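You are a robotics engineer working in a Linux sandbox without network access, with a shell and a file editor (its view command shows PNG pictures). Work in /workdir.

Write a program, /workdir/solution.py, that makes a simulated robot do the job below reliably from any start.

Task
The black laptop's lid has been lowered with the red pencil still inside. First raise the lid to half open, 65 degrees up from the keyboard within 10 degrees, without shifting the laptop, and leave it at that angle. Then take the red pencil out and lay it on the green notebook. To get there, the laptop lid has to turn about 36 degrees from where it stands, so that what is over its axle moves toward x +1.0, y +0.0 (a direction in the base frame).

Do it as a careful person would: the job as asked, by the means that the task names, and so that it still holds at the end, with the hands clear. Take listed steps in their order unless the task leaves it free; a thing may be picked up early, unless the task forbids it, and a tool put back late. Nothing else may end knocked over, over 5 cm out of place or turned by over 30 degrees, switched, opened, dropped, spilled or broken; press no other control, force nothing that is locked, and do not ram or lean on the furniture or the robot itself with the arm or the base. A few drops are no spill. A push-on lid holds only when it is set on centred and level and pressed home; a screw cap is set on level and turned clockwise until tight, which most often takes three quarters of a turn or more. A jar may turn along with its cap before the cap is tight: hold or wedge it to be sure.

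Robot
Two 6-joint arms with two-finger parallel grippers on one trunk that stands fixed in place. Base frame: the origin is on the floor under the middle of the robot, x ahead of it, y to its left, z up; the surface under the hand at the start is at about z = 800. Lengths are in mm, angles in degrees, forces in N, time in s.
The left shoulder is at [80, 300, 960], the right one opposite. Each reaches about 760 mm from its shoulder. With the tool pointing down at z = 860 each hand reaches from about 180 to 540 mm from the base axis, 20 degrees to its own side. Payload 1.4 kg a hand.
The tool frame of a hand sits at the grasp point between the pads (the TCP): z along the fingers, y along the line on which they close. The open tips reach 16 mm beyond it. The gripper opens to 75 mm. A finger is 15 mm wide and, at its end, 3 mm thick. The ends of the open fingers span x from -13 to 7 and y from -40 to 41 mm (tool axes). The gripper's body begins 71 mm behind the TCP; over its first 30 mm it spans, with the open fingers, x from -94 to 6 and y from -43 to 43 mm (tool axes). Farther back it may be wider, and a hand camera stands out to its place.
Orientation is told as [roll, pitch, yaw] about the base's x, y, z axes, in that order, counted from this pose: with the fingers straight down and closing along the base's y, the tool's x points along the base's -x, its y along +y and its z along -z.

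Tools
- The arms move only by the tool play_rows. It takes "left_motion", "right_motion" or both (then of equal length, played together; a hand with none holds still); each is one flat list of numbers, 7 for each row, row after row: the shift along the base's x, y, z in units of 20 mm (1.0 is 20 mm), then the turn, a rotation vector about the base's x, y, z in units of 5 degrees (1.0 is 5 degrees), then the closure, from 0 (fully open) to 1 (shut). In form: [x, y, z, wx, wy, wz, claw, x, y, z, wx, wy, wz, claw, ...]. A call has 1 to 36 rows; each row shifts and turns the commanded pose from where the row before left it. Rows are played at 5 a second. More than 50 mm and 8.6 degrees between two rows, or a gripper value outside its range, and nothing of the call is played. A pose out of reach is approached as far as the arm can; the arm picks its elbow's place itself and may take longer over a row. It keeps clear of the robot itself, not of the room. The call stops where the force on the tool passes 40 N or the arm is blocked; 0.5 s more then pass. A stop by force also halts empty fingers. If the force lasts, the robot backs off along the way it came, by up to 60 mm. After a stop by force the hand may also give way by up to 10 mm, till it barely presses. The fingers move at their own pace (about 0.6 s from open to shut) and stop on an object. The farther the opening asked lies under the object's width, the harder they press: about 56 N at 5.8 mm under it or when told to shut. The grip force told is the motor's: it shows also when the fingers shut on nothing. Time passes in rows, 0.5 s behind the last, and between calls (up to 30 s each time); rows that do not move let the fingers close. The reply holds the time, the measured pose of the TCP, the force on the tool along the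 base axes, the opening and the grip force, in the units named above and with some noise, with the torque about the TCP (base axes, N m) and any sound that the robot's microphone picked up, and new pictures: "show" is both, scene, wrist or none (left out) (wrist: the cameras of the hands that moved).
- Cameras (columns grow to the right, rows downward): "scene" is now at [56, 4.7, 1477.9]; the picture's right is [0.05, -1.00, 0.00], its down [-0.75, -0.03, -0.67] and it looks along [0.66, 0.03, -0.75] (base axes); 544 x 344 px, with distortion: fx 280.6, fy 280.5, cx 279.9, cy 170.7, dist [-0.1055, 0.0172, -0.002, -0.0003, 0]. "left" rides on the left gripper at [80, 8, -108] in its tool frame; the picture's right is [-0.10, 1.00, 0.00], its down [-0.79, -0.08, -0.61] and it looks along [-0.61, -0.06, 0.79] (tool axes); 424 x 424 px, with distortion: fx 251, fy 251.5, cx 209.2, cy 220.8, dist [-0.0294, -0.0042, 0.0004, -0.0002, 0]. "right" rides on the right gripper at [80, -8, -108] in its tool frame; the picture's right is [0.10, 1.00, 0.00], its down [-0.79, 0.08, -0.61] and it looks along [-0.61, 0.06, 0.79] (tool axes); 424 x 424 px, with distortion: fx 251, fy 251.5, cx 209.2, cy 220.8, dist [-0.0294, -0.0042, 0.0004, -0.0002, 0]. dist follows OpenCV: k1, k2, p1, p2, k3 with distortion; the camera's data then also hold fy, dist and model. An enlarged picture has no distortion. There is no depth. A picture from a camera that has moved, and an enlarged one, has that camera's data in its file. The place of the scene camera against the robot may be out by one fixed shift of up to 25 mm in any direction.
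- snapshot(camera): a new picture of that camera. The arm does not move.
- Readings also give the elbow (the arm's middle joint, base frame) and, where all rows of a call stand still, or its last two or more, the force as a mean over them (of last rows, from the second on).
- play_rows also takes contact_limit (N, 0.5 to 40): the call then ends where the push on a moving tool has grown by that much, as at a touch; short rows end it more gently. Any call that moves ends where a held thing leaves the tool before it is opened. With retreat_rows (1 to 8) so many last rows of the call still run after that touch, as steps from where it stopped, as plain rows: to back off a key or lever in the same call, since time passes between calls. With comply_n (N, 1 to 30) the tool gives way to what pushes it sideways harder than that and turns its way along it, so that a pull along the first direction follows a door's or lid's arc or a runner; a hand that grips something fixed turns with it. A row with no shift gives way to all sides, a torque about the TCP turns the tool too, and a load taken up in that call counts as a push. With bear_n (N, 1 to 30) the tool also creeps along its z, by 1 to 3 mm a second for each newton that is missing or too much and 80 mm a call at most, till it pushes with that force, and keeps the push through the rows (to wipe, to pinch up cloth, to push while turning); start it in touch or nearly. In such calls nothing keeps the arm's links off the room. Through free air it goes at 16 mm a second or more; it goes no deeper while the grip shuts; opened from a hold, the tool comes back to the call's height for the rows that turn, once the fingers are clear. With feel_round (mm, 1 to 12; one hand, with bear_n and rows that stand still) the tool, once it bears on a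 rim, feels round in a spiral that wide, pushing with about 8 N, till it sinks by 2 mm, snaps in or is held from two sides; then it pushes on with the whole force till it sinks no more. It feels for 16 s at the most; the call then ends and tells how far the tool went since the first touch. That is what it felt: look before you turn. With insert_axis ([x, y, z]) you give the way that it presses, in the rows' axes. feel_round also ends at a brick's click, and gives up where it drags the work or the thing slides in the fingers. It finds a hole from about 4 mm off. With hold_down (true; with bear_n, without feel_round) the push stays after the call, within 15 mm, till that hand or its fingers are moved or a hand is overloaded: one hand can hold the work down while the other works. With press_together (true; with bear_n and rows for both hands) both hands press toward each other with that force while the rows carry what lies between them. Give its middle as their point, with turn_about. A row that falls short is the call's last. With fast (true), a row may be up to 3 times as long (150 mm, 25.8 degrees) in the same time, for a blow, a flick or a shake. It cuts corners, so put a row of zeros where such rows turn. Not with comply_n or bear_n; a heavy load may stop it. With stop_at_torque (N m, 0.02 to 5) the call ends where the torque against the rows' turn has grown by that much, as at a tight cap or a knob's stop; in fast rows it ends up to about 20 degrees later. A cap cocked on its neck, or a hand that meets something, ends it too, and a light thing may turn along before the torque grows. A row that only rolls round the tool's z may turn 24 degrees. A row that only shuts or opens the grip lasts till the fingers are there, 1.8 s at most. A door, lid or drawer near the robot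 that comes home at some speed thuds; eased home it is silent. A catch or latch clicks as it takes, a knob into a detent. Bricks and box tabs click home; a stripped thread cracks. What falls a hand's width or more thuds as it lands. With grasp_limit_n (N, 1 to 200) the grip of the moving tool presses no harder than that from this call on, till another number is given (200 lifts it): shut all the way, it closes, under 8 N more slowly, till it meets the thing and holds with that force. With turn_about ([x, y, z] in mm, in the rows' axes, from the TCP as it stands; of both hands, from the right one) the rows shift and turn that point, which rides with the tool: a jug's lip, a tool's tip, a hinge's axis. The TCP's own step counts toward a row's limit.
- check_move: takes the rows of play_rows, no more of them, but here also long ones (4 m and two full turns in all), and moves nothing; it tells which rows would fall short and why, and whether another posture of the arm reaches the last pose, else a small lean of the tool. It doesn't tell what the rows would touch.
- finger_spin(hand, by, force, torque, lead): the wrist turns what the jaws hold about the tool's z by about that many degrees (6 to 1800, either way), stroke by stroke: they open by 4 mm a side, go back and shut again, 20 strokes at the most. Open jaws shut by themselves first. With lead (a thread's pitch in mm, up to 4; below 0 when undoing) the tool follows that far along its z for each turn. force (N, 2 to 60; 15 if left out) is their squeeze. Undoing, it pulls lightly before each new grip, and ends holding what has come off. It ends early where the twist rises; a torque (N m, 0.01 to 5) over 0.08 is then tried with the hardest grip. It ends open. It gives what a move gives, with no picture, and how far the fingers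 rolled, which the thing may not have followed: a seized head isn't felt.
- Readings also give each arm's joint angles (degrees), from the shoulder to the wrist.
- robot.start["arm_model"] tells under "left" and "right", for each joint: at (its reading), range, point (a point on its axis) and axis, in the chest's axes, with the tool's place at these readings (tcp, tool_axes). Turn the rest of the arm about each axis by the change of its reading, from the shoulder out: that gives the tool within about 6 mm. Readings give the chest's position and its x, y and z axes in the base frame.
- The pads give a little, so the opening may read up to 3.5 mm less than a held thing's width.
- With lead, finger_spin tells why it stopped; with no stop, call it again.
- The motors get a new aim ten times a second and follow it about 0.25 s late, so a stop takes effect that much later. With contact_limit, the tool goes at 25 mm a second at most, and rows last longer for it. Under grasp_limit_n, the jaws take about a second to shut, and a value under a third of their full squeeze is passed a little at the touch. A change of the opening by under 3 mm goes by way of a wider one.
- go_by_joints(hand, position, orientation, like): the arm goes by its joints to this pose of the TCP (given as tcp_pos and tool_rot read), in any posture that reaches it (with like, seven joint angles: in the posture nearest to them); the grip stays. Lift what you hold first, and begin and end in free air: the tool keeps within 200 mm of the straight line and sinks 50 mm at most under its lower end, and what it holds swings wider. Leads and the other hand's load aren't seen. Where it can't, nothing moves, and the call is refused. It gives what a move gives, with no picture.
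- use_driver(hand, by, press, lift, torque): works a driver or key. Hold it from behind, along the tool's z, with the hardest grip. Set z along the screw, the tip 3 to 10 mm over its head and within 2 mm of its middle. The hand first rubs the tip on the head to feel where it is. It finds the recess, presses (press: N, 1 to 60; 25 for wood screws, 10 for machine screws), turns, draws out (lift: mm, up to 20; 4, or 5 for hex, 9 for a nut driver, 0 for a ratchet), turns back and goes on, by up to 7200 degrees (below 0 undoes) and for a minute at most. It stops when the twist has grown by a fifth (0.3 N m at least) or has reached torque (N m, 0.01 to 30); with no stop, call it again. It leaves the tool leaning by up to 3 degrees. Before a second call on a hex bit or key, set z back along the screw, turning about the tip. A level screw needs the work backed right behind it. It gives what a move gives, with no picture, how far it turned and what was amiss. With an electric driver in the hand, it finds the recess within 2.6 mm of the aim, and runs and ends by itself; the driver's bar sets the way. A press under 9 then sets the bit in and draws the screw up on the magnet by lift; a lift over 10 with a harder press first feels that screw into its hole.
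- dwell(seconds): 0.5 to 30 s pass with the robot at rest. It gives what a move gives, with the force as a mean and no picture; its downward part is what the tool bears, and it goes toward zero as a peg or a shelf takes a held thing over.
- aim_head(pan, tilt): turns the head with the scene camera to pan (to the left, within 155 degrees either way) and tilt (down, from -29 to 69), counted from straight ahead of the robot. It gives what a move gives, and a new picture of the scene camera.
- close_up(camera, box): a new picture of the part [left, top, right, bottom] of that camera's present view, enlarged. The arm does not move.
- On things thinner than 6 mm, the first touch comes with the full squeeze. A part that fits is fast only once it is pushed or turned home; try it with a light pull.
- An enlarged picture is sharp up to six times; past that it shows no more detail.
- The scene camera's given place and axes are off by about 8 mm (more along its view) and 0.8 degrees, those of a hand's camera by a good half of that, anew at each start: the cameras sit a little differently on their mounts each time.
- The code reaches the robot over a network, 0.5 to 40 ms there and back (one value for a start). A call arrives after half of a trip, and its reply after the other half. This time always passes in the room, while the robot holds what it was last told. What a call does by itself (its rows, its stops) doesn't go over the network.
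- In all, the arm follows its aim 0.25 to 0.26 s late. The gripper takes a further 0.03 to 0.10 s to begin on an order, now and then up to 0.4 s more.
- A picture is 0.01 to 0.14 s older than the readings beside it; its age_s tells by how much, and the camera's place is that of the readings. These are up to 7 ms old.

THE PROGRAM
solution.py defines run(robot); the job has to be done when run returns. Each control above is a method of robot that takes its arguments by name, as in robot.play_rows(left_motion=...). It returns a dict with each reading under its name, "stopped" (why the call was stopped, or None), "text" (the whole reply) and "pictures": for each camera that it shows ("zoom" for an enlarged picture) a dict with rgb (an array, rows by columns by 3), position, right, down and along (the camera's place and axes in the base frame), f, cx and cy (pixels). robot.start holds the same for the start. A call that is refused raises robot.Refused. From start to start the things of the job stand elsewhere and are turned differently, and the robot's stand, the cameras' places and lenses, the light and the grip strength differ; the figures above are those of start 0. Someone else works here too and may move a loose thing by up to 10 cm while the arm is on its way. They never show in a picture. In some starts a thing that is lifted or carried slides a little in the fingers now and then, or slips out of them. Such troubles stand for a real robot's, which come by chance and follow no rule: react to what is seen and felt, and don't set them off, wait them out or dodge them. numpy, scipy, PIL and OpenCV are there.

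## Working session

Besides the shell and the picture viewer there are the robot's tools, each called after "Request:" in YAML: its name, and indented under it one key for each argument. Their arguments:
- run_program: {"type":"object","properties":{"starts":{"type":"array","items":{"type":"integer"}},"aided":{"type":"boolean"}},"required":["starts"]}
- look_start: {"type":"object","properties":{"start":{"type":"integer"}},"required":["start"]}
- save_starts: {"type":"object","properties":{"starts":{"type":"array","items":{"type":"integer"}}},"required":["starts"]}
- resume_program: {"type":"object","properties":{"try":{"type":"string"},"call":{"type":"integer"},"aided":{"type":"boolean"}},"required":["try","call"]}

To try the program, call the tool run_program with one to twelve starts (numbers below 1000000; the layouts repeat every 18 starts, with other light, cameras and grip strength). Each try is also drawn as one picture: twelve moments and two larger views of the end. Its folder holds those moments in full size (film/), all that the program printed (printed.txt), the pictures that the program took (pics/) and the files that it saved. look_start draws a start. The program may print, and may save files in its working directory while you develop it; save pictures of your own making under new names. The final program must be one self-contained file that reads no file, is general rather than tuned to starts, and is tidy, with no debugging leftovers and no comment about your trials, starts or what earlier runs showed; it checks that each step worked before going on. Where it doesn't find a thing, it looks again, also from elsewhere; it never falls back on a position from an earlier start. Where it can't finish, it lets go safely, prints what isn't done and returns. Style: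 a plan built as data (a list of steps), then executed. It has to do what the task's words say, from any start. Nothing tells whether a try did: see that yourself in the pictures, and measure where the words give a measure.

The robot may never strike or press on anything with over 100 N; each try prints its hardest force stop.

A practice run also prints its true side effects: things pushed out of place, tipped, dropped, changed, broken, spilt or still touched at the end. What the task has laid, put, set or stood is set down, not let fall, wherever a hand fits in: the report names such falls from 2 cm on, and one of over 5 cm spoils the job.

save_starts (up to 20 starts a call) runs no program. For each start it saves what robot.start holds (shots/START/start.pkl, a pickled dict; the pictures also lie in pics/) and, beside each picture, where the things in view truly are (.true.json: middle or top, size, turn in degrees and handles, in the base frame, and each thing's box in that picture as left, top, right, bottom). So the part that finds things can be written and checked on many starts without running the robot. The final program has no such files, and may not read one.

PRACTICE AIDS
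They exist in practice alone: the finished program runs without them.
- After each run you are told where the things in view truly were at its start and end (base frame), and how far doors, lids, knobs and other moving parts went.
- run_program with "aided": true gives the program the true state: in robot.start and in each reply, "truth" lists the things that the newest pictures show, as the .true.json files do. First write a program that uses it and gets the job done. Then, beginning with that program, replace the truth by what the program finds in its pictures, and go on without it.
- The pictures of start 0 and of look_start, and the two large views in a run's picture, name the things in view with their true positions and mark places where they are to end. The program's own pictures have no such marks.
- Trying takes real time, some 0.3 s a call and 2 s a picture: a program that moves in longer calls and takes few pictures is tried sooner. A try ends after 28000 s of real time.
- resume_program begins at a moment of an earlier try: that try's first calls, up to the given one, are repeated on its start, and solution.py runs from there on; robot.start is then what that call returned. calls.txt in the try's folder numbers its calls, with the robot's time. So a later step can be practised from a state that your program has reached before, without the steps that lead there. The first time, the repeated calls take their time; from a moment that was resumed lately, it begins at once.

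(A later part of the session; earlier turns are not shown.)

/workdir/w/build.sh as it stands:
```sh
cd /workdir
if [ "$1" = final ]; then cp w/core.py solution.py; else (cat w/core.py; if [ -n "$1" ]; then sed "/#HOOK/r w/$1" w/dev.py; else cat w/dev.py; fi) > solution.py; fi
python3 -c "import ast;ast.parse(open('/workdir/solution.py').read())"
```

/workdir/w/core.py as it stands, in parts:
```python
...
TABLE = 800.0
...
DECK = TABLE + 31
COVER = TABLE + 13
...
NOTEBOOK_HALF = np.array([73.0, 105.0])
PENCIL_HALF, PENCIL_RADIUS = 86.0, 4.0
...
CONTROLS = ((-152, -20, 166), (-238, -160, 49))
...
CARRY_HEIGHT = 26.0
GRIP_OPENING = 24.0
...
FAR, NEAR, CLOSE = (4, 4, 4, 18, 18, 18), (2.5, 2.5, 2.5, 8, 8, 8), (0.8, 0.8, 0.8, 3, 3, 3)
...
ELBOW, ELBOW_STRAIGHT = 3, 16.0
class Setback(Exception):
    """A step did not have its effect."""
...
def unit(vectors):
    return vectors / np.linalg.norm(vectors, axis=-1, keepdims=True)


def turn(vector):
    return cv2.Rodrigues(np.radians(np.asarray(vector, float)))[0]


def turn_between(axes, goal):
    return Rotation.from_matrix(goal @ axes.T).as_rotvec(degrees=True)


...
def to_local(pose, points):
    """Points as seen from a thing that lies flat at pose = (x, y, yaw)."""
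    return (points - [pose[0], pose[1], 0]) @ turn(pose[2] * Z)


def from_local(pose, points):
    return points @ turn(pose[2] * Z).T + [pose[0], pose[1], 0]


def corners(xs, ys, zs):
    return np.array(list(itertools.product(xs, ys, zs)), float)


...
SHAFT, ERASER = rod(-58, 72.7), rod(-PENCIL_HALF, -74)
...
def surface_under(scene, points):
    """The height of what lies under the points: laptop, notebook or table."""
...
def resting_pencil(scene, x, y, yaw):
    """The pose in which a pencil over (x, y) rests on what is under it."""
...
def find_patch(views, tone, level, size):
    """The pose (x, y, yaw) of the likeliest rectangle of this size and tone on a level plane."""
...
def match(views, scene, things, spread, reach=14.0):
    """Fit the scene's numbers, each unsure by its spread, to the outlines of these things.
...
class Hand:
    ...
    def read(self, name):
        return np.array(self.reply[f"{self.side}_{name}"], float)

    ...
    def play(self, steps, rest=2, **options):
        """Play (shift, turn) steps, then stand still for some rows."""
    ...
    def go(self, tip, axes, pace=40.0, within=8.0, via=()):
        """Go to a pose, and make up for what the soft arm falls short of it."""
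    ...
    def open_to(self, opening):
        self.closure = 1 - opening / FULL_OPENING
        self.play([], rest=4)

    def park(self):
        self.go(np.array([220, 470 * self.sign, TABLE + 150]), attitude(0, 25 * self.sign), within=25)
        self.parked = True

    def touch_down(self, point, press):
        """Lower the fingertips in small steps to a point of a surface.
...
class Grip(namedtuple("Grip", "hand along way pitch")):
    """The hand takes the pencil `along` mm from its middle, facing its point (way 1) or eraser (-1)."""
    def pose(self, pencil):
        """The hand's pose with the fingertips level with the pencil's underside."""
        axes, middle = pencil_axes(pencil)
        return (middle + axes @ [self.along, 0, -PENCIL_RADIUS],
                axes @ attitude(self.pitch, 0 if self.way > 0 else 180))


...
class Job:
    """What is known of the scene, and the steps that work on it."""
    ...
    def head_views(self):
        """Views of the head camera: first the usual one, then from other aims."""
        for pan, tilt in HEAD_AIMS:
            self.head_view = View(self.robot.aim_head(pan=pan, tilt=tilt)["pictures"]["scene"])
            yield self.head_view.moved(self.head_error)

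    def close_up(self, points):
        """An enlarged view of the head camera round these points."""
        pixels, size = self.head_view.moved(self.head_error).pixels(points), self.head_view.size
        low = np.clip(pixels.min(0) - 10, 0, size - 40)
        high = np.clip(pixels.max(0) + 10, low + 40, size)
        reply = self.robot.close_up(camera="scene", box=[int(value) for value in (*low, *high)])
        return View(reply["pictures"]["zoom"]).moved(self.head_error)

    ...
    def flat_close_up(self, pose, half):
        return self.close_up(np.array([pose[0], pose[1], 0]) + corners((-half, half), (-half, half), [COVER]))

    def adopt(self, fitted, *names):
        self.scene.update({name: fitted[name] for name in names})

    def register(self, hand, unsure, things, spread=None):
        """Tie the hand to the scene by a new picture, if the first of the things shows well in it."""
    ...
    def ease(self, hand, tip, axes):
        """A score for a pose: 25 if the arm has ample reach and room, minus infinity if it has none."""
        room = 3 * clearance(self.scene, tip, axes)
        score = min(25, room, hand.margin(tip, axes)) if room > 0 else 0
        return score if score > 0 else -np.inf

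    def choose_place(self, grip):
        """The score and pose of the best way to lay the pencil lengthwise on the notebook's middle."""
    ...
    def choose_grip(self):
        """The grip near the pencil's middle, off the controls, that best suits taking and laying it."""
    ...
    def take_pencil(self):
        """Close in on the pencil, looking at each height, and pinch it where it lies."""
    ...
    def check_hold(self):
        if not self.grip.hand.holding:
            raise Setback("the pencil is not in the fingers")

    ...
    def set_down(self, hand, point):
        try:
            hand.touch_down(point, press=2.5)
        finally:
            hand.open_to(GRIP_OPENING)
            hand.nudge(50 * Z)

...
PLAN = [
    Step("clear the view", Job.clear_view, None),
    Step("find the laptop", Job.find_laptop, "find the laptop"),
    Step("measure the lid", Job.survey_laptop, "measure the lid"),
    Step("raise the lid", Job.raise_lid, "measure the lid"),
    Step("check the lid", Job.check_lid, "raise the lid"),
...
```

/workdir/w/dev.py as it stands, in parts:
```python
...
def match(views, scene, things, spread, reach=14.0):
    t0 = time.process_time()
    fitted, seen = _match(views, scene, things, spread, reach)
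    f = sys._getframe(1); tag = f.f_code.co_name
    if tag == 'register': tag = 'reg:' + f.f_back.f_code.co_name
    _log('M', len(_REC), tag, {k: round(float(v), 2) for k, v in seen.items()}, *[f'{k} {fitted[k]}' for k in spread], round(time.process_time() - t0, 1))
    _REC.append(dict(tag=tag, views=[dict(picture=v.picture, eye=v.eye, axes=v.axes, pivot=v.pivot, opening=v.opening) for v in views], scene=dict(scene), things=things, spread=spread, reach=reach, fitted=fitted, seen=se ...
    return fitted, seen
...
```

```bash
cd /workdir; cat > w/ed.py <<'E'
class Ed:
    def __enter__(e): e.s=open('/workdir/w/core.py').read();return e
    def __exit__(e,t,*a):
        if t is None: open('/workdir/w/core.py','w').write(e.s)
    def rep(e,a,b):
        assert e.s.count(a)==1,(e.s.count(a),a)
        e.s=e.s.replace(a,b)
    def span(e,a,b,new):
        i=e.s.index(a);j=e.s.index(b,i);e.s=e.s[:i]+new+e.s[j:]
E
python3 - <<'E'
import sys;sys.path.insert(0,'/workdir/w')
from ed import Ed
with Ed() as e:
    e.rep("ELBOW, ELBOW_STRAIGHT = 3, 16.0","ELBOW, LEAST_BEND = 3, 24.0")
    e.rep("low[ELBOW] = ELBOW_STRAIGHT","low[ELBOW] = LEAST_BEND")
    e.rep('''(0.8, 0.8, 0.8, 3, 3, 3)
''','''(0.8, 0.8, 0.8, 3, 3, 3)

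# Where the hand stops to look on its way to the pencil, and how unsure it is there of itself and of the pencil.
Look = namedtuple("Look", "back height steeper hand_spread pencil_spread")
LOOKS = (Look(70, 135, 10, FAR, 8), Look(20, 60, 0, NEAR, 4), Look(0, 22, 0, CLOSE, 2))
''')
    e.span('''
def on_controls(''','class Job','''    def look_pose(self, pencil, look):
        tip, axes = self.pose(pencil)
        return tip - look.back * unit(axes[:, 2] * [1, 1, 0]) + look.height * Z, axes @ turn(look.steeper * Y)


def on_controls(scene, tip, axes, margin=5.0):
    """Whether open fingertips at this pose would come down on a key or the touchpad."""
    x, y, _ = to_local(scene["laptop"], tip + np.outer((-15, 0, 15), axes[:, 1])).T
    return any(((first - margin < x) & (x < last + margin) & (np.abs(y) < half + margin)).any()
               for first, last, half in CONTROLS)


''')
    e.rep("self.robot, self.scene, self.grip = robot, {}, None","self.robot, self.scene, self.grips = robot, {}, []")
    e.span("    def register(","    def measure_lid",'''    def register(self, hand, view, things, spread, guesses=({},)):
        """Tie the hand to the scene by its view, if the first of the things shows well in it."""
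        fits = [match([view], {**self.scene, **guess}, things, spread) for guess in guesses]
        fitted, seen = max(fits, key=lambda fit: fit[1][things[0]])
        if seen[things[0]] < 0.45:
            return False
        hand.correct(fitted["camera"])
        self.adopt(fitted, *(name for name in spread if name != "camera"))
        return True

''')
    e.rep('self.register(hand, FAR, ["laptop", "lid"])','self.register(hand, hand.look(), ["laptop", "lid"], {"camera": FAR})')
    e.rep('self.register(hand, NEAR, ["lid", "laptop"])','self.register(hand, hand.look(), ["lid", "laptop"], {"camera": NEAR})')
    e.span("    def find_pencil(","    # Choosing",'''    def fit_pencil(self, view):
        """Update the pencil's pose from the reddest streak in a head view; False if that is no pencil."""
        view, fits = self.flat_close_up(find_patch([view], "red", COVER, SHAFT_SIZE), 120), []
        for level in (DECK, COVER, TABLE):
            x, y, yaw = find_patch([view], "red", level + PENCIL_RADIUS, SHAFT_SIZE)
            for heading in (yaw, yaw + 180):
                middle = from_local((x, y, heading), -SHAFT.points.mean(0))
                pencil = resting_pencil(self.scene, *middle[:2], heading)
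                if abs(pencil[3] - PENCIL_RADIUS - level) < 10:
                    fitted, seen = match([view], {"pencil": pencil}, ["pencil", "eraser"],
                                         {"pencil": (4, 4, 2, 0, 0)}, reach=6)
                    if seen["pencil"] > 0.55:
                        fits.append((sum(seen.values()), *fitted["pencil"][:3]))
        if fits:
            self.scene["pencil"] = resting_pencil(self.scene, *max(fits)[1:])
        return bool(fits)

    def find_pencil(self):
        nearby = np.vstack([from_local(self.scene["laptop"], corners((-330, 0), (-200, 250), [TABLE])),
                            from_local(self.scene["notebook"], corners((-130, 130), (-130, 130), [TABLE]))])
        if not any(self.fit_pencil(self.close_up(nearby)) or self.fit_pencil(view) for view in self.head_views()):
            raise Setback("the pencil is not to be seen")

''')
    e.rep('''PENCIL_HALF, PENCIL_RADIUS = 86.0, 4.0
''','''PENCIL_HALF, PENCIL_RADIUS, SHAFT_SIZE = 86.0, 4.0, (130, 8)
''')
    e.span("    def choose_grip(","    # Steps",'''    def choose_grip(self):
        """The grip near the pencil's middle, off the controls, that best suits taking and laying it."""
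        pencil, options = self.scene["pencil"], []
        for hand, pitch in itertools.product(self.hands, (42, 30, 20)):
            laying, _ = self.choose_place(Grip(hand, 0, 1, pitch))
            for along, way in itertools.product((-8, 10, -28, 30, -48, 50, -68), (1, -1)):
                grip = Grip(hand, along, way, pitch)
                poses = [grip.pose(pencil)] + [grip.look_pose(pencil, look) for look in LOOKS[:2]]
                flaws = 0.2 * abs(along) + 0.3 * (42 - pitch) + 30 * on_controls(self.scene, *poses[0])
                flaws += sum(4 * (tried.hand is hand) + 4 * (tried == grip) for tried in self.grips)
                options.append((laying + min(self.ease(hand, *pose) for pose in poses) - flaws, grip))
        score, grip = max(options, key=lambda option: option[0])
        if score == -np.inf:
            raise Setback("no hand can take the pencil and reach the notebook with it")
        return grip

''')
    e.span("    def take_pencil(","    def set_down",'''    def take_pencil(self):
        """Close in on the pencil, looking at each height, and pinch it where it lies."""
        grip = self.choose_grip()
        self.grips.append(grip)
        hand = grip.hand
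        hand.open_to(GRIP_OPENING)
        for look in LOOKS:
            hand.go(*grip.look_pose(self.scene["pencil"], look), pace=look.height / 3, within=max(3, look.height / 10))
            spread = {"camera": look.hand_spread, "pencil": (look.pencil_spread, look.pencil_spread, 1.5, 0, 0)}
            if not self.register(hand, hand.look(), ["pencil", "eraser", "laptop", "lid", "notebook"], spread):
                raise Setback("the pencil is not where it was seen")
        tip, axes = grip.pose(self.scene["pencil"])
        hand.go(tip + 14 * Z, axes, pace=5, within=3)
        if on_controls(self.scene, tip, axes):
            hand.touch_down(tip + 1.5 * Z, press=0)
        else:
            hand.touch_down(tip, press=6)
        hand.open_to(0)
        hand.check_hold()
        hand.go(hand.tip + CARRY_HEIGHT * Z, axes, pace=6, within=6)
        hand.check_hold()

    def carry(self, hand, tip, axes):
        """Take the pencil to above this pose, just high enough to clear what is still to pass."""
        shares = np.linspace(0, 1, 9)
        tips = hand.tip + shares[:, None] * (tip - hand.tip)
        attitudes = [turn(share * turn_between(hand.axes, axes)) @ hand.axes for share in shares]
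        ground = []
        for at, (_, across, _) in zip(tips, np.transpose(attitudes, (0, 2, 1))):
            swept = corners(np.arange(-120, 121, 30), (-25, 25), [0]) @ [np.cross(across, Z), across, Z]
            ground.append(surface_under(self.scene, at + swept).max())
        tips[:, 2] = np.maximum.accumulate(ground[::-1])[::-1] + CARRY_HEIGHT
        hand.go(tips[-1], axes, pace=15, within=6, via=list(zip(tips, attitudes))[:-1])
        hand.check_hold()

    def sight_notebook(self, hand):
        """Find the notebook anew from above it; False if only its rough place could be told."""
        own, head = hand.look(), next(self.head_views())
        places = [find_patch(views, "green", COVER, 2 * NOTEBOOK_HALF) for views in ([head], [head, own])]
        if self.register(hand, own, ["notebook", "laptop", "lid"], {"camera": NEAR, "notebook": (8, 8, 4)},
                         [{}] + [{"notebook": place} for place in places]):
            return True
        self.scene["notebook"] = places[-1]
        return False

    def lay_pencil(self):
        """Carry the pencil over the notebook, see that it is still there, and set the pencil down."""
        grip, sighted = self.grips[-1], False
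        hand = grip.hand
        for _ in range(5):
            score, (tip, axes) = self.choose_place(grip)
            if score == -np.inf:
                raise Setback("the notebook is out of this hand's reach")
            if sighted and np.linalg.norm([*(tip - hand.tip)[:2], *turn_between(hand.axes, axes)]) < 35:
                break
            self.carry(hand, tip, axes)
            sighted = self.sight_notebook(hand)
        else:
            raise Setback("the notebook is not where it was seen")
        hand.go(tip + 14 * Z, axes, pace=6, within=5)
        hand.check_hold()
        self.set_down(hand, tip)
        hand.park()

''')
    e.rep('''    def correct(self, change):''','''    def check_hold(self):
        if not self.holding:
            raise Setback("the pencil is not in the fingers")

    def correct(self, change):''')
E
sed -i "s/    if tag == 'register': tag = 'reg:' + f.f_back.f_code.co_name/    if tag == 'register': tag = 'reg:' + f.f_back.f_code.co_name.replace('sight_notebook', 'lay')/" w/dev.py
cat > w/hook_drop.py <<'E'
_lay, _state = Job.lay_pencil, {'n': 0}
def _lay2(self):
    rng = np.random.default_rng(int(abs(self.robot.start['left_tcp_pos'][0] * 1000 + self.scene['laptop'][1] * 77)) + _state['n'])
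    _state['n'] += 1
    grip = self.grips[-1]; hand = grip.hand
    if _state['n'] <= 2:
        _, (tip, axes) = self.choose_place(grip)
        s = rng.uniform(.1, .8) if _state['n'] == 1 else rng.uniform(0, 1)
        at = hand.tip + s * (tip - hand.tip); ax = turn(rng.normal() * 15 * Z) @ turn(s * turn_between(hand.axes, axes)) @ hand.axes
        self.carry(hand, at, ax)
        hand.open_to(12); hand.closure = 1; hand.play([], rest=4)
        raise Setback(f'TEST drop at {to_local(self.scene["laptop"], hand.tip)}')
    _lay(self)
Job.lay_pencil = _lay2
PLAN[:] = [s._replace(action=_lay2) if s.action is _lay else s for s in PLAN]
E
bash w/build.sh hook_drop.py
```

```text
(no output)
```

Request:
run_program:
  starts: [33,36,37,39,43,48]

```text
start 33: the program ran to its end; ended at 225 s after 144 calls; force stops 0; side effects: none; picture: runs/010_start33/film.png
truly, at the start (base frame, mm): laptop lid middle [567.0, -210.0, 896.0], turned to 29.0 degrees (shut 0.0, open 130.0); pencil middle [480.0, -138.0, 834.0], turned 0.0 degrees; notebook middle [421.0, 129.0, 806.0], turned 88.0 degrees; touchpad menu button middle [442.0, -234.0, 831.0], slid to -0.0 (shut 0.0, open 1.0); touchpad click button middle [442.0, -186.0, 830.0], slid to -0.0 (shut 0.0, open 1.0); touchpad middle [479.0, -210.0, 830.0], slid to -0.0 (shut 0.0, open 0.0); second control key middle [530.0, -301.0, 831.0], slid to -0.0 (shut 0.0, open 2.0); menu key middle [530.0, -279.0, 831.0], slid to -0.0 (shut 0.0, open 2.0); left arrow key middle [530.0, -322.0, 831.0], slid to -0.0 (shut 0.0, open 2.0); down arrow key middle [530.0, -341.0, 831.0], slid to -0.0 (shut 0.0, open 2.0); second alt key middle [530.0, -259.0, 830.0], slid to -0.0 (shut 0.0, open 2.0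); right arrow key middle [530.0, -361.0, 831.0], slid to -0.0 (shut 0.0, open 2.0); slash key middle [550.0, -289.0, 831.0], slid to -0.0 (shut 0.0, open 2.0); second shift key middle [550.0, -315.0, 831.0], slid to -0.0 (shut 0.0, open 2.0); full stop key middle [550.0, -270.0, 831.0], slid to -0.0 (shut 0.0, open 2.0); space bar middle [530.0, -198.0, 830.0], slid to -0.0 (shut 0.0, open 2.0)
truly, at the end (base frame, mm): laptop lid middle [624.0, -209.0, 943.0], turned to 63.8 degrees (shut 0.0, open 130.0); pencil middle [417.0, 132.0, 817.0], turned -2.0 degrees; notebook middle [422.0, 127.0, 806.0], turned 88.0 degrees; right arrow key middle [530.0, -361.0, 831.0], slid to -0.0 (shut 0.0, open 2.0); touchpad menu button middle [442.0, -234.0, 831.0], slid to -0.0 (shut 0.0, open 1.0); down arrow key middle [530.0, -341.0, 831.0], slid to -0.0 (shut 0.0, open 2.0); left arrow key middle [530.0, -322.0, 831.0], slid to -0.0 (shut 0.0, open 2.0); end key middle [550.0, -361.0, 831.0], slid to -0.0 (shut 0.0, open 2.0); up arrow key middle [550.0, -341.0, 831.0], slid to -0.0 (shut 0.0, open 2.0); second control key middle [530.0, -301.0, 831.0], slid to -0.0 (shut 0.0, open 2.0); page down key middle [569.0, -361.0, 831.0], slid to -0.0 (shut 0.0, open 2.0); second shift key middle [550.0, -315.0, 831.0], slid to -0.0 (shut 0.0, open 2.0); menu key middle [530.0, -279.0, 831.0], slid to -0.0 (shut 0.0, open 2.0); touchpad click button middle [442.0, -185.0, 830.0], slid to -0.0 (shut 0.0, open 1.0); touchpad middle [479.0, -210.0, 830.0], slid to -0.0 (shut 0.0, open 0.0); enter key middle [569.0, -329.0, 831.0], slid to -0.0 (shut 0.0, open 2.0)
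truly, parts that move: laptop lid turns from 0 (shut) to 130 (open) degrees: 29 at the start, 29 to 64.1 on the way, 63.8 at the end; touchpad menu button slides from 0 (shut) to 1 (open) mm: -0 at the start, -0 to -0 on the way, -0 at the end; touchpad click button slides from 0 (shut) to 1 (open) mm: -0 at the start, -0 to -0 on the way, -0 at the end; touchpad slides from 0 (shut) to 0 (open) mm: -0 at the start, -0 to -0 on the way, -0 at the end; second control key slides from 0 (shut) to 2 (open) mm: -0 at the start, -0 to -0 on the way, -0 at the end; menu key slides from 0 (shut) to 2 (open) mm: -0 at the start, -0 to -0 on the way, -0 at the end; left arrow key slides from 0 (shut) to 2 (open) mm: -0 at the start, -0 to -0 on the way, -0 at the end; down arrow key slides from 0 (shut) to 2 (open) mm: -0 at the start, -0 to -0 on the way, -0 at the end
Could not lay the pencil on the notebook: TEST drop at [-208.5  146.8  857.6].
Could not lay the pencil on the notebook: TEST drop at [-228.8  302.6  843.2].
Done: the lid stands at 64 degrees and the pencil lies on the notebook.

start 36: the program ran to its end; ended at 294 s after 188 calls; force stops 0; side effects: none; picture: runs/010_start36/film.png
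truly, at the start (base frame, mm): laptop lid middle [517.0, -110.0, 896.0], turned to 29.0 degrees (shut 0.0, open 130.0); pencil middle [430.0, -38.0, 834.0], turned 0.0 degrees; notebook middle [386.0, 236.0, 806.0], turned 79.0 degrees; right arrow key middle [480.0, -261.0, 831.0], slid to -0.0 (shut 0.0, open 2.0); down arrow key middle [480.0, -241.0, 831.0], slid to -0.0 (shut 0.0, open 2.0); touchpad menu button middle [392.0, -134.0, 831.0], slid to -0.0 (shut 0.0, open 1.0); left arrow key middle [480.0, -222.0, 831.0], slid to -0.0 (shut 0.0, open 2.0); end key middle [500.0, -261.0, 831.0], slid to -0.0 (shut 0.0, open 2.0); second control key middle [480.0, -201.0, 831.0], slid to -0.0 (shut 0.0, open 2.0); up arrow key middle [500.0, -241.0, 831.0], slid to -0.0 (shut 0.0, open 2.0); second shift key middle [500.0, -215.0, 831.0], slid to -0.0 (shut 0.0, open 2.0); flat usb plug middle [445.0, 96.0, 818.0], turned 180.0 degrees; menu key middle [480.0, -179.0, 831.0], slid to -0.0 (shut 0.0, open 2.0); usb stick middle [602.0, 244.0, 804.0], turned -110.0 degrees; page down key middle [519.0, -261.0, 831.0], slid to -0.0 (shut 0.0, open 2.0); slash key middle [500.0, -189.0, 831.0], slid to -0.0 (shut 0.0, open 2.0)
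truly, at the end (base frame, mm): laptop lid middle [575.0, -109.0, 943.0], turned to 64.2 degrees (shut 0.0, open 130.0); pencil middle [383.0, 240.0, 817.0], turned -11.0 degrees; notebook middle [387.0, 236.0, 806.0], turned 79.0 degrees; right arrow key middle [480.0, -261.0, 831.0], slid to -0.0 (shut 0.0, open 2.0); down arrow key middle [480.0, -241.0, 831.0], slid to -0.0 (shut 0.0, open 2.0); end key middle [499.0, -261.0, 831.0], slid to -0.0 (shut 0.0, open 2.0); left arrow key middle [480.0, -222.0, 831.0], slid to -0.0 (shut 0.0, open 2.0); up arrow key middle [500.0, -241.0, 831.0], slid to -0.0 (shut 0.0, open 2.0); page down key middle [518.0, -261.0, 831.0], slid to -0.0 (shut 0.0, open 2.0); memory card middle [560.0, -344.0, 821.0], turned 0.0 degrees; card reader middle [560.0, -325.0, 821.0], turned 0.0 degrees; second control key middle [480.0, -201.0, 831.0], slid to -0.0 (shut 0.0, open 2.0); touchpad menu button middle [392.0, -134.0, 831.0], slid to -0.0 (shut 0.0, open 1.0); second shift key middle [500.0, -215.0, 831.0], slid to -0.0 (shut 0.0, open 2.0); page up key middle [537.0, -261.0, 831.0], slid to -0.0 (shut 0.0, open 2.0); enter key middle [519.0, -230.0, 831.0], slid to -0.0 (shut 0.0, open 2.0)
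truly, parts that move: laptop lid turns from 0 (shut) to 130 (open) degrees: 29 at the start, 29 to 64.6 on the way, 64.2 at the end; right arrow key slides from 0 (shut) to 2 (open) mm: -0 at the start, -0 to -0 on the way, -0 at the end; down arrow key slides from 0 (shut) to 2 (open) mm: -0 at the start, -0 to -0 on the way, -0 at the end; touchpad menu button slides from 0 (shut) to 1 (open) mm: -0 at the start, -0 to -0 on the way, -0 at the end; left arrow key slides from 0 (shut) to 2 (open) mm: -0 at the start, -0 to -0 on the way, -0 at the end; end key slides from 0 (shut) to 2 (open) mm: -0 at the start, -0 to -0 on the way, -0 at the end; second control key slides from 0 (shut) to 2 (open) mm: -0 at the start, -0 to -0 on the way, -0 at the end; up arrow key slides from 0 (shut) to 2 (open) mm: -0 at the start, -0 to -0 on the way, -0 at the end
Could not lay the pencil on the notebook: TEST drop at [-214.5  188.9  858.8].
Could not take the pencil: the fingers meet something 6 mm too high.
Could not lay the pencil on the notebook: TEST drop at [-259.   335.7  838.2].
Could not take the pencil: the pencil is not where it was seen.
Done: the lid stands at 64 degrees and the pencil lies on the notebook.

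start 37: the program ran to its end; ended at 223 s after 145 calls; force stops 0; side effects: none; picture: runs/010_start37/film.png
truly, at the start (base frame, mm): laptop lid middle [517.0, -110.0, 896.0], turned to 29.0 degrees (shut 0.0, open 130.0); pencil middle [430.0, -38.0, 834.0], turned 0.0 degrees; notebook middle [400.0, 216.0, 806.0], turned 88.0 degrees; right arrow key middle [480.0, -261.0, 831.0], slid to -0.0 (shut 0.0, open 2.0); down arrow key middle [480.0, -241.0, 831.0], slid to -0.0 (shut 0.0, open 2.0); touchpad menu button middle [392.0, -134.0, 831.0], slid to -0.0 (shut 0.0, open 1.0); left arrow key middle [480.0, -222.0, 831.0], slid to -0.0 (shut 0.0, open 2.0); end key middle [500.0, -261.0, 831.0], slid to -0.0 (shut 0.0, open 2.0); second control key middle [480.0, -201.0, 831.0], slid to -0.0 (shut 0.0, open 2.0); up arrow key middle [500.0, -241.0, 831.0], slid to -0.0 (shut 0.0, open 2.0); second shift key middle [500.0, -215.0, 831.0], slid to -0.0 (shut 0.0, open 2.0); menu key middle [480.0, -179.0, 831.0], slid to -0.0 (shut 0.0, open 2.0); page down key middle [519.0, -261.0, 831.0], slid to -0.0 (shut 0.0, open 2.0); flat usb plug middle [445.0, 96.0, 818.0], turned 180.0 degrees; usb stick middle [602.0, 244.0, 804.0], turned -110.0 degrees; second alt key middle [480.0, -159.0, 830.0], slid to -0.0 (shut 0.0, open 2.0)
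truly, at the end (base frame, mm): laptop lid middle [574.0, -109.0, 943.0], turned to 64.1 degrees (shut 0.0, open 130.0); pencil middle [397.0, 218.0, 817.0], turned -1.0 degrees; notebook middle [401.0, 215.0, 806.0], turned 89.0 degrees; right arrow key middle [480.0, -261.0, 831.0], slid to -0.0 (shut 0.0, open 2.0); down arrow key middle [480.0, -241.0, 831.0], slid to -0.0 (shut 0.0, open 2.0); end key middle [500.0, -261.0, 831.0], slid to -0.0 (shut 0.0, open 2.0); left arrow key middle [480.0, -222.0, 831.0], slid to -0.0 (shut 0.0, open 2.0); up arrow key middle [500.0, -241.0, 831.0], slid to -0.0 (shut 0.0, open 2.0); memory card middle [560.0, -344.0, 821.0], turned 0.0 degrees; page down key middle [519.0, -261.0, 831.0], slid to -0.0 (shut 0.0, open 2.0); card reader middle [560.0, -325.0, 821.0], turned 0.0 degrees; second control key middle [480.0, -201.0, 831.0], slid to -0.0 (shut 0.0, open 2.0); second shift key middle [500.0, -215.0, 831.0], slid to -0.0 (shut 0.0, open 2.0); page up key middle [538.0, -261.0, 831.0], slid to -0.0 (shut 0.0, open 2.0); touchpad menu button middle [392.0, -134.0, 831.0], slid to -0.0 (shut 0.0, open 1.0); enter key middle [519.0, -230.0, 831.0], slid to -0.0 (shut 0.0, open 2.0)
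truly, parts that move: laptop lid turns from 0 (shut) to 130 (open) degrees: 29 at the start, 29 to 64.4 on the way, 64.1 at the end; right arrow key slides from 0 (shut) to 2 (open) mm: -0 at the start, -0 to -0 on the way, -0 at the end; down arrow key slides from 0 (shut) to 2 (open) mm: -0 at the start, -0 to -0 on the way, -0 at the end; touchpad menu button slides from 0 (shut) to 1 (open) mm: -0 at the start, -0 to -0 on the way, -0 at the end; left arrow key slides from 0 (shut) to 2 (open) mm: -0 at the start, -0 to -0 on the way, -0 at the end; end key slides from 0 (shut) to 2 (open) mm: -0 at the start, -0 to -0 on the way, -0 at the end; second control key slides from 0 (shut) to 2 (open) mm: -0 at the start, -0 to -0 on the way, -0 at the end; up arrow key slides from 0 (shut) to 2 (open) mm: -0 at the start, -0 to -0 on the way, -0 at the end
Could not lay the pencil on the notebook: TEST drop at [-209.1  180.2  860.9].
Could not lay the pencil on the notebook: TEST drop at [-210.9  315.5  837.7].
Done: the lid stands at 64 degrees and the pencil lies on the notebook.

start 39: the program ran to its end; ended at 324 s after 197 calls; force stops 0; side effects: none; picture: runs/010_start39/film.png
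truly, at the start (base frame, mm): laptop lid middle [567.0, -160.0, 896.0], turned to 29.0 degrees (shut 0.0, open 130.0); pencil middle [480.0, -88.0, 834.0], turned 0.0 degrees; notebook middle [431.0, 207.0, 806.0], turned 155.0 degrees; touchpad menu button middle [442.0, -184.0, 831.0], slid to -0.0 (shut 0.0, open 1.0); touchpad click button middle [442.0, -136.0, 830.0], slid to -0.0 (shut 0.0, open 1.0); touchpad middle [479.0, -160.0, 830.0], slid to -0.0 (shut 0.0, open 0.0); down arrow key middle [530.0, -291.0, 831.0], slid to -0.0 (shut 0.0, open 2.0); right arrow key middle [530.0, -311.0, 831.0], slid to -0.0 (shut 0.0, open 2.0); left arrow key middle [530.0, -272.0, 831.0], slid to -0.0 (shut 0.0, open 2.0); second control key middle [530.0, -251.0, 831.0], slid to -0.0 (shut 0.0, open 2.0); menu key middle [530.0, -229.0, 831.0], slid to -0.0 (shut 0.0, open 2.0); second alt key middle [530.0, -209.0, 830.0], slid to -0.0 (shut 0.0, open 2.0); up arrow key middle [550.0, -291.0, 831.0], slid to -0.0 (shut 0.0, open 2.0); end key middle [550.0, -311.0, 831.0], slid to -0.0 (shut 0.0, open 2.0); second shift key middle [550.0, -265.0, 831.0], slid to -0.0 (shut 0.0, open 2.0); slash key middle [550.0, -239.0, 831.0], slid to -0.0 (shut 0.0, open 2.0)
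truly, at the end (base frame, mm): laptop lid middle [625.0, -159.0, 944.0], turned to 64.2 degrees (shut 0.0, open 130.0); pencil middle [427.0, 205.0, 817.0], turned 65.0 degrees; notebook middle [432.0, 207.0, 806.0], turned 155.0 degrees; right arrow key middle [530.0, -311.0, 831.0], slid to -0.0 (shut 0.0, open 2.0); down arrow key middle [530.0, -291.0, 831.0], slid to -0.0 (shut 0.0, open 2.0); touchpad menu button middle [442.0, -184.0, 831.0], slid to -0.0 (shut 0.0, open 1.0); end key middle [549.0, -311.0, 831.0], slid to -0.0 (shut 0.0, open 2.0); left arrow key middle [530.0, -272.0, 831.0], slid to -0.0 (shut 0.0, open 2.0); up arrow key middle [550.0, -291.0, 831.0], slid to -0.0 (shut 0.0, open 2.0); second control key middle [530.0, -251.0, 831.0], slid to -0.0 (shut 0.0, open 2.0); page down key middle [568.0, -311.0, 831.0], slid to -0.0 (shut 0.0, open 2.0); second shift key middle [550.0, -265.0, 831.0], slid to -0.0 (shut 0.0, open 2.0); menu key middle [530.0, -229.0, 831.0], slid to -0.0 (shut 0.0, open 2.0); enter key middle [569.0, -280.0, 831.0], slid to -0.0 (shut 0.0, open 2.0); memory card middle [610.0, -394.0, 821.0], turned 0.0 degrees; page up key middle [587.0, -311.0, 831.0], slid to -0.0 (shut 0.0, open 2.0)
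truly, parts that move: laptop lid turns from 0 (shut) to 130 (open) degrees: 29 at the start, 29 to 64.4 on the way, 64.2 at the end; touchpad menu button slides from 0 (shut) to 1 (open) mm: -0 at the start, -0 to -0 on the way, -0 at the end; touchpad click button slides from 0 (shut) to 1 (open) mm: -0 at the start, -0 to -0 on the way, -0 at the end; touchpad slides from 0 (shut) to 0 (open) mm: -0 at the start, -0 to -0 on the way, -0 at the end; down arrow key slides from 0 (shut) to 2 (open) mm: -0 at the start, -0 to -0 on the way, -0 at the end; right arrow key slides from 0 (shut) to 2 (open) mm: -0 at the start, -0 to -0 on the way, -0 at the end; left arrow key slides from 0 (shut) to 2 (open) mm: -0 at the start, -0 to -0 on the way, -0 at the end; second control key slides from 0 (shut) to 2 (open) mm: -0 at the start, -0 to -0 on the way, -0 at the end
Could not lay the pencil on the notebook: TEST drop at [-225.   255.3  838.5].
Could not take the pencil: the pencil is not where it was seen.
Could not lay the pencil on the notebook: TEST drop at [-227.4  356.1  841.6].
Could not take the pencil: the pencil is not where it was seen.
Could not take the pencil: the pencil is not where it was seen.
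Could not take the pencil: the pencil is not where it was seen.
Done: the lid stands at 64 degrees and the pencil lies on the notebook.

start 43: the program ran to its end; ended at 337 s after 200 calls; force stops 0; side effects: pencil was let fall 4 cm into its place; picture: runs/010_start43/film.png
truly, at the start (base frame, mm): laptop lid middle [517.0, -160.0, 896.0], turned to 29.0 degrees (shut 0.0, open 130.0); pencil middle [430.0, -88.0, 834.0], turned 0.0 degrees; notebook middle [342.0, 208.0, 806.0], turned 176.0 degrees; touchpad menu button middle [392.0, -184.0, 831.0], slid to -0.0 (shut 0.0, open 1.0); down arrow key middle [480.0, -291.0, 831.0], slid to -0.0 (shut 0.0, open 2.0); right arrow key middle [480.0, -311.0, 831.0], slid to -0.0 (shut 0.0, open 2.0); left arrow key middle [480.0, -272.0, 831.0], slid to -0.0 (shut 0.0, open 2.0); second control key middle [480.0, -251.0, 831.0], slid to -0.0 (shut 0.0, open 2.0); touchpad click button middle [392.0, -136.0, 830.0], slid to -0.0 (shut 0.0, open 1.0); touchpad middle [429.0, -160.0, 830.0], slid to -0.0 (shut 0.0, open 0.0); menu key middle [480.0, -229.0, 831.0], slid to -0.0 (shut 0.0, open 2.0); up arrow key middle [500.0, -291.0, 831.0], slid to -0.0 (shut 0.0, open 2.0); second alt key middle [480.0, -209.0, 830.0], slid to -0.0 (shut 0.0, open 2.0); second shift key middle [500.0, -265.0, 831.0], slid to -0.0 (shut 0.0, open 2.0); slash key middle [500.0, -239.0, 831.0], slid to -0.0 (shut 0.0, open 2.0); full stop key middle [500.0, -220.0, 831.0], slid to -0.0 (shut 0.0, open 2.0)
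truly, at the end (base frame, mm): laptop lid middle [575.0, -159.0, 944.0], turned to 64.3 degrees (shut 0.0, open 130.0); pencil middle [355.0, 64.0, 804.0], turned 10.0 degrees; notebook middle [342.0, 208.0, 806.0], turned 176.0 degrees; right arrow key middle [480.0, -311.0, 831.0], slid to -0.0 (shut 0.0, open 2.0); down arrow key middle [480.0, -291.0, 831.0], slid to -0.0 (shut 0.0, open 2.0); end key middle [499.0, -311.0, 831.0], slid to -0.0 (shut 0.0, open 2.0); left arrow key middle [480.0, -272.0, 831.0], slid to -0.0 (shut 0.0, open 2.0); touchpad menu button middle [392.0, -184.0, 831.0], slid to -0.0 (shut 0.0, open 1.0); up arrow key middle [500.0, -291.0, 831.0], slid to -0.0 (shut 0.0, open 2.0); second control key middle [480.0, -251.0, 831.0], slid to -0.0 (shut 0.0, open 2.0); page down key middle [518.0, -311.0, 831.0], slid to -0.0 (shut 0.0, open 2.0); second shift key middle [500.0, -265.0, 831.0], slid to -0.0 (shut 0.0, open 2.0); menu key middle [480.0, -229.0, 831.0], slid to -0.0 (shut 0.0, open 2.0); enter key middle [519.0, -280.0, 831.0], slid to -0.0 (shut 0.0, open 2.0); page up key middle [537.0, -311.0, 831.0], slid to -0.0 (shut 0.0, open 2.0); memory card middle [560.0, -394.0, 821.0], turned 0.0 degrees
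truly, parts that move: laptop lid turns from 0 (shut) to 130 (open) degrees: 29 at the start, 29 to 64.5 on the way, 64.3 at the end; touchpad menu button slides from 0 (shut) to 1 (open) mm: -0 at the start, -0 to -0 on the way, -0 at the end; down arrow key slides from 0 (shut) to 2 (open) mm: -0 at the start, -0 to -0 on the way, -0 at the end; right arrow key slides from 0 (shut) to 2 (open) mm: -0 at the start, -0 to -0 on the way, -0 at the end; left arrow key slides from 0 (shut) to 2 (open) mm: -0 at the start, -0 to -0 on the way, -0 at the end; second control key slides from 0 (shut) to 2 (open) mm: -0 at the start, -0 to -0 on the way, -0 at the end; touchpad click button slides from 0 (shut) to 1 (open) mm: -0 at the start, -0 to -0 on the way, -0 at the end; touchpad slides from 0 (shut) to 0 (open) mm: -0 at the start, -0 to -0 on the way, -0 at the end
Could not lay the pencil on the notebook: TEST drop at [-223.6  173.8  856.7].
Could not take the pencil: the pencil is not where it was seen.
Could not take the pencil: the pencil is not where it was seen.
Could not take the pencil: the pencil is not where it was seen.
Could not take the pencil: the pencil is not where it was seen.
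Could not take the pencil: the pencil is not where it was seen.
Could not lay the pencil on the notebook: TEST drop at [-237.4  231.7  840.1].
Could not take the pencil: the pencil is not where it was seen.
Could not take the pencil: the pencil is not where it was seen.
Not done: take the pencil; lay the pencil on the notebook; check the pencil; check the laptop.

start 48: the program ran to its end; ended at 274 s after 155 calls; force stops 0; side effects: none; picture: runs/010_start48/film.png
truly, at the start (base frame, mm): laptop lid middle [517.0, -210.0, 897.0], turned to 29.2 degrees (shut 0.0, open 130.0); pencil middle [430.0, -138.0, 834.0], turned 0.0 degrees; notebook middle [470.0, 159.0, 806.0], turned 6.0 degrees; touchpad menu button middle [392.0, -234.0, 831.0], slid to -0.0 (shut 0.0, open 1.0); touchpad click button middle [392.0, -186.0, 830.0], slid to -0.0 (shut 0.0, open 1.0); touchpad middle [429.0, -210.0, 830.0], slid to -0.0 (shut 0.0, open 0.0); second control key middle [480.0, -301.0, 831.0], slid to -0.0 (shut 0.0, open 2.0); left arrow key middle [480.0, -322.0, 831.0], slid to -0.0 (shut 0.0, open 2.0); menu key middle [480.0, -279.0, 831.0], slid to -0.0 (shut 0.0, open 2.0); down arrow key middle [480.0, -341.0, 831.0], slid to -0.0 (shut 0.0, open 2.0); second alt key middle [480.0, -259.0, 830.0], slid to -0.0 (shut 0.0, open 2.0); right arrow key middle [480.0, -361.0, 831.0], slid to -0.0 (shut 0.0, open 2.0); slash key middle [500.0, -289.0, 831.0], slid to -0.0 (shut 0.0, open 2.0); full stop key middle [500.0, -270.0, 831.0], slid to -0.0 (shut 0.0, open 2.0); comma key middle [500.0, -251.0, 831.0], slid to -0.0 (shut 0.0, open 2.0); space bar middle [480.0, -198.0, 830.0], slid to -0.0 (shut 0.0, open 2.0)
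truly, at the end (base frame, mm): laptop lid middle [575.0, -209.0, 944.0], turned to 64.5 degrees (shut 0.0, open 130.0); pencil middle [464.0, 13.0, 820.0], turned 27.0 degrees; notebook middle [470.0, 159.0, 806.0], turned 6.0 degrees; right arrow key middle [480.0, -361.0, 831.0], slid to -0.0 (shut 0.0, open 2.0); down arrow key middle [480.0, -341.0, 831.0], slid to -0.0 (shut 0.0, open 2.0); touchpad menu button middle [392.0, -234.0, 831.0], slid to -0.0 (shut 0.0, open 1.0); left arrow key middle [480.0, -322.0, 831.0], slid to -0.0 (shut 0.0, open 2.0); end key middle [500.0, -361.0, 831.0], slid to -0.0 (shut 0.0, open 2.0); up arrow key middle [500.0, -341.0, 831.0], slid to -0.0 (shut 0.0, open 2.0); second control key middle [480.0, -301.0, 831.0], slid to -0.0 (shut 0.0, open 2.0); page down key middle [519.0, -361.0, 831.0], slid to -0.0 (shut 0.0, open 2.0); second shift key middle [500.0, -315.0, 831.0], slid to -0.0 (shut 0.0, open 2.0); menu key middle [480.0, -279.0, 831.0], slid to -0.0 (shut 0.0, open 2.0); enter key middle [519.0, -330.0, 831.0], slid to -0.0 (shut 0.0, open 2.0); touchpad click button middle [392.0, -186.0, 830.0], slid to -0.0 (shut 0.0, open 1.0); touchpad middle [429.0, -210.0, 831.0], slid to -0.0 (shut 0.0, open 0.0)
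truly, parts that move: laptop lid turns from 0 (shut) to 130 (open) degrees: 29.2 at the start, 29.2 to 64.6 on the way, 64.5 at the end; touchpad menu button slides from 0 (shut) to 1 (open) mm: -0 at the start, -0 to -0 on the way, -0 at the end; touchpad click button slides from 0 (shut) to 1 (open) mm: -0 at the start, -0 to -0 on the way, -0 at the end; touchpad slides from 0 (shut) to 0 (open) mm: -0 at the start, -0 to -0 on the way, -0 at the end; second control key slides from 0 (shut) to 2 (open) mm: -0 at the start, -0 to -0 on the way, -0 at the end; left arrow key slides from 0 (shut) to 2 (open) mm: -0 at the start, -0 to -0 on the way, -0 at the end; menu key slides from 0 (shut) to 2 (open) mm: -0 at the start, -0 to -0 on the way, -0 at the end; down arrow key slides from 0 (shut) to 2 (open) mm: -0 at the start, -0 to -0 on the way, -0 at the end
Could not lay the pencil on the notebook: TEST drop at [-172.7  198.9  856.5].
Could not take the pencil: the pencil is not where it was seen.
Could not take the pencil: the pencil is not where it was seen.
Could not take the pencil: the pencil is not where it was seen.
Could not take the pencil: the pencil is not where it was seen.
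Could not take the pencil: the pencil is not where it was seen.
Could not take the pencil: the pencil is not where it was seen.
Could not take the pencil: the pencil is not where it was seen.
Could not take the pencil: the pencil is not where it was seen.
Not done: take the pencil; lay the pencil on the notebook; check the pencil; check the laptop.
```

```bash
cd /workdir; sed -i "s/open(d+'\/printed.txt').read().strip().replace('\\\\n',' | ')\[:600\]/''/" w/sum.py; python3 w/sum.py 010
```

```text
== 010_start33 
  lid [46.0, 60.9, 64.1] G ['right (-8, 1, 42)', 'right (10, 1, 42)', 'left (-8, 1, 42)'] fing [0.96, 0.91, 0.96, 0.93]
  reg 9:r79/93(1.6,9) 10:r90/72(1.0,7) 20:t84/61/84/81/42(1.5,6) 21:t84/53/79/96/6(0.9,0) 22:t79/44/77/85/0(0.1,1) 26:t64/20/91/82/57(1.2,5) 27:t74/0/63/66/58(0.6,2) 28:t80/40/77/88/62(0.3,1) 32:t93/61/65/45/79(2.6,8) 33:t87/58/52/72/77(0.6,3) 34:t60/55/59/71/84(0.2,1) 35:l85/58/59(1.5,2) 36:l75/65/75(1.7,2) 37:l75/65/75(1.7,2)
   take 42.2 38.7 36.7 34.1 34.3 34.2 34.0 33.8 42.9 40.2 36.7 34.2 33.3 32.7 32.4 32.5 23.0 20.3 17.6 16.2 15.2 15.0 14.8 15.2 |    set 23.4 20.7 18.1 16.5 15.8 15.2 | op ['6.0', '5.9', '5.7']
== 010_start36 
  lid [50.0, 61.3, 64.6] G ['left (-8, 1, 42)', 'left (-8, -1, 42)', 'left (-28, 1, 42)', 'left (10, 1, 42)', 'left (-8, 1, 30)'] fing [0.96, 0.98, 0.94, 0.91]
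  reg 9:r88/86(5.3,11) 10:r92/65(3.5,8) 20:t91/66/86/94/44(5.5,14) 21:t74/55/75/95/13(0.8,2) 22:t82/38/72/95/0(0.1,0) 26:t65/55/86/88/88(1.2,4) 27:t69/55/68/92/75(0.8,2) 28:t63/0/82/96/57(0.6,2) 36:t78/55/84/88/86(0.4,2) 37:t71/27/72/92/62(1.1,2) 38:t60/33/73/93/76(1.0,5) 42:t74/33/85/95/90(2.8,3) 43:t50/0/63/97/81(0.9,3) 44:t40/0/52/96/88(0.5,3) 48:t92/38/91/100/84(2.5,5) 49:t51/38/49/98/88(1.0,2) 50:t52/44/51/97/97(0.2,2) 51:l82/77/98(1.6,4) 52:l73/81/100(1.7,4) 53:l88/82/94(1.5,3)
   take 40.4 38.5 36.9 34.7 34.3 34.2 34.5 34.3 11.2 10.6 10.3 10.0 9.7 9.7 9.4 9.2 9.0 8.7 7.6 12.3 10.7 8.3 5.6 5.2 3.0 0.3 -0.4 -1.4 24.4 22.2 19.3 16.9 14.6 13.9 13.7 13.5 13.3 |    set 26.4 22.8 20.4 18.6 15.9 14.9 13.8 | op ['6.0', '24.0', '23.8', '6.1']
== 010_start37 
  lid [49.2, 61.1, 64.3] G ['left (-8, 1, 42)', 'left (10, 1, 42)', 'left (-8, 1, 30)'] fing [0.93, 0.93, 0.96, 0.93]
  reg 9:r85/98(3.2,14) 10:r88/83(2.2,9) 20:t64/44/68/62/75(3.4,28) 21:t84/33/69/70/20(1.5,6) 22:t66/33/60/78/6(0.5,2) 26:t66/38/89/70/74(1.5,5) 27:t73/20/63/67/80(1.2,7) 28:t82/26/52/80/65(0.3,1) 32:t94/66/67/60/91(1.7,9) 33:t63/61/63/82/93(0.8,2) 34:t60/55/26/77/87(0.2,1) 35:l79/54/69(2.3,4) 36:l83/49/69(2.4,4) 37:l79/56/73(2.7,3)
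   take 42.3 40.2 37.2 35.1 34.1 32.6 32.5 32.3 31.9 31.8 41.8 40.6 37.9 35.8 33.8 30.9 29.0 23.7 20.7 18.5 17.4 15.2 14.7 14.5 14.3 14.1 |    set 22.9 20.6 18.0 16.2 14.8 14.2 | op ['6.0', '5.8', '5.7']
== 010_start39 
  lid [47.7, 60.8, 64.2] G ['right (-8, 1, 42)', 'right (10, 1, 42)', 'left (10, 1, 42)', 'right (-8, 1, 42)', 'left (-8, 1, 42)', 'right (-28, 1, 42)', 'left (30, 1, 42)'] fing [0.98, 0.96, 0.91, 0.84]
  reg 9:r83/91(2.5,6) 10:r82/81(1.0,5) 20:t75/55/79/70/80(1.4,1) 21:t78/50/72/74/0(0.9,1) 22:t76/44/66/74/0(0.2,2) 26:t48/27/76/79/83(0.5,5) 27:t43/0/85/100/60(0.5,2) 31:t53/0/83/90/70(5.1,13) 32:t46/6/78/80/57(0.7,4) 33:t53/40/63/88/52(0.7,3) 37:t79/66/13/0/89(0.4,3) 38:t44/72/0/0/74(0.9,1) 42:t67/72/0/0/95(1.0,5) 43:t67/66/0/0/84(0.5,4) 44:t43/50/0/0/88(0.2,1) 48:t84/61/78/0/88(0.4,1) 49:t44/61/0/0/83(0.7,1) 53:t84/0/0/0/98(0.4,6) 54:t72/0/0/0/95(0.4,4) 55:t56/0/0/0/90(0.1,2) 56:l96/0/0(0.4,0) 57:l94/0/0(1.1,2) 58:l96/0/0(0.4,2)
   take 41.2 38.7 36.6 34.3 34.4 34.2 34.0 34.0 24.2 20.9 18.4 16.9 15.1 15.0 14.8 14.7 14.4 25.0 21.4 20.3 18.1 15.4 14.3 14.2 14.1 13.9 |    set 24.2 21.9 20.4 17.5 15.7 14.2 | op ['5.9', '23.8', '24.2', '24.2', '5.4']
== 010_start43 
  lid [47.1, 60.1, 64.4] G ['right (-8, 1, 42)', 'right (-28, 1, 42)', 'right (-28, 1, 42)', 'right (-48, 1, 42)', 'right (-28, 1, 30)', 'left (-8, 1, 20)', 'right (30, 1, 30)', 'left (-8, -1, 42)', 'left (10, -1, 42)'] fing [0.99, 0.89, 0.96, 0.95]
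  reg 9:r94/91(3.3,12) 10:r89/87(1.1,15) 20:t85/66/80/90/93(0.9,15) 21:t84/61/74/96/0(0.9,2) 22:t70/44/76/96/0(0.1,1) 26:t86/61/82/93/80(1.3,3) 27:t41/55/76/95/88(1.1,1) 31:t81/50/80/94/90(0.4,1) 32:t51/55/66/88/93(1.2,1) 33:t31/55/65/96/85(0.2,1) 37:t82/55/77/97/84(1.2,4) 38:t43/33/71/100/53(1.3,5) 42:t65/61/82/95/89(0.4,2) 43:t46/61/76/88/90(0.3,2) 44:t28/44/87/100/70(0.6,1) 48:t54/50/82/85/92(3.9,19) 49:t47/38/71/75/92(0.9,3) 50:t41/44/78/26/91(0.6,2) 54:t61/55/83/96/90(1.0,2) 55:t50/0/87/94/66(0.6,2) 56:t50/0/86/0/53(0.2,1) 60:t57/5/88/94/82(0.8,6) 61:t44/0/83/94/50(0.9,10) 67:t60/5/98/90/87(0.4,1) 68:t47/0/86/90/58(1.6,8) 69:t43/0/34/92/71(0.4,3)
   take 45.0 40.9 39.3 37.6 34.6 34.4 34.3 34.4 34.2 7.5 5.0 2.2 1.4 1.2 1.1 1.0 |    set  | op ['6.3', '24.2', '24.2', '24.2', '23.8']
== 010_start48 
  lid [46.9, 59.7, 63.4, 64.4] G ['right (-8, 1, 42)', 'right (30, -1, 42)', 'right (10, 1, 42)', 'left (30, -1, 42)', 'right (-8, 1, 42)', 'right (30, -1, 42)', 'right (-28, 1, 42)', 'right (10, 1, 42)', 'right (30, 1, 42)'] fing [0.98, 0.93, 0.96, 0.94]
  reg 9:r87/89(3.5,13) 10:r90/69(2.4,19) 21:t79/61/71/91/71(1.4,17) 22:t77/50/68/88/80(1.2,1) 23:t77/38/77/93/31(0.2,1) 28:t28/0/85/88/77(1.7,3) 33:t44/50/83/85/87(1.8,3) 38:t47/0/90/94/86(3.7,22) 39:t38/0/80/91/74(1.3,7) 44:t47/61/89/89/98(1.8,3) 45:t27/44/82/77/89(0.4,3) 50:t30/12/88/76/66(0.6,1) 55:t58/61/87/91/95(0.2,1) 56:t41/55/71/91/86(0.3,3) 61:t48/50/86/93/86(0.3,1) 62:t23/61/76/85/68(0.3,3) 67:t50/55/85/83/86(0.1,1) 68:t38/0/76/93/75(1.0,0)
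   take 41.7 38.2 36.0 35.8 35.6 35.3 35.2 |    set  | op ['6.1', '24.0', '24.0', '24.0', '24.0']
```

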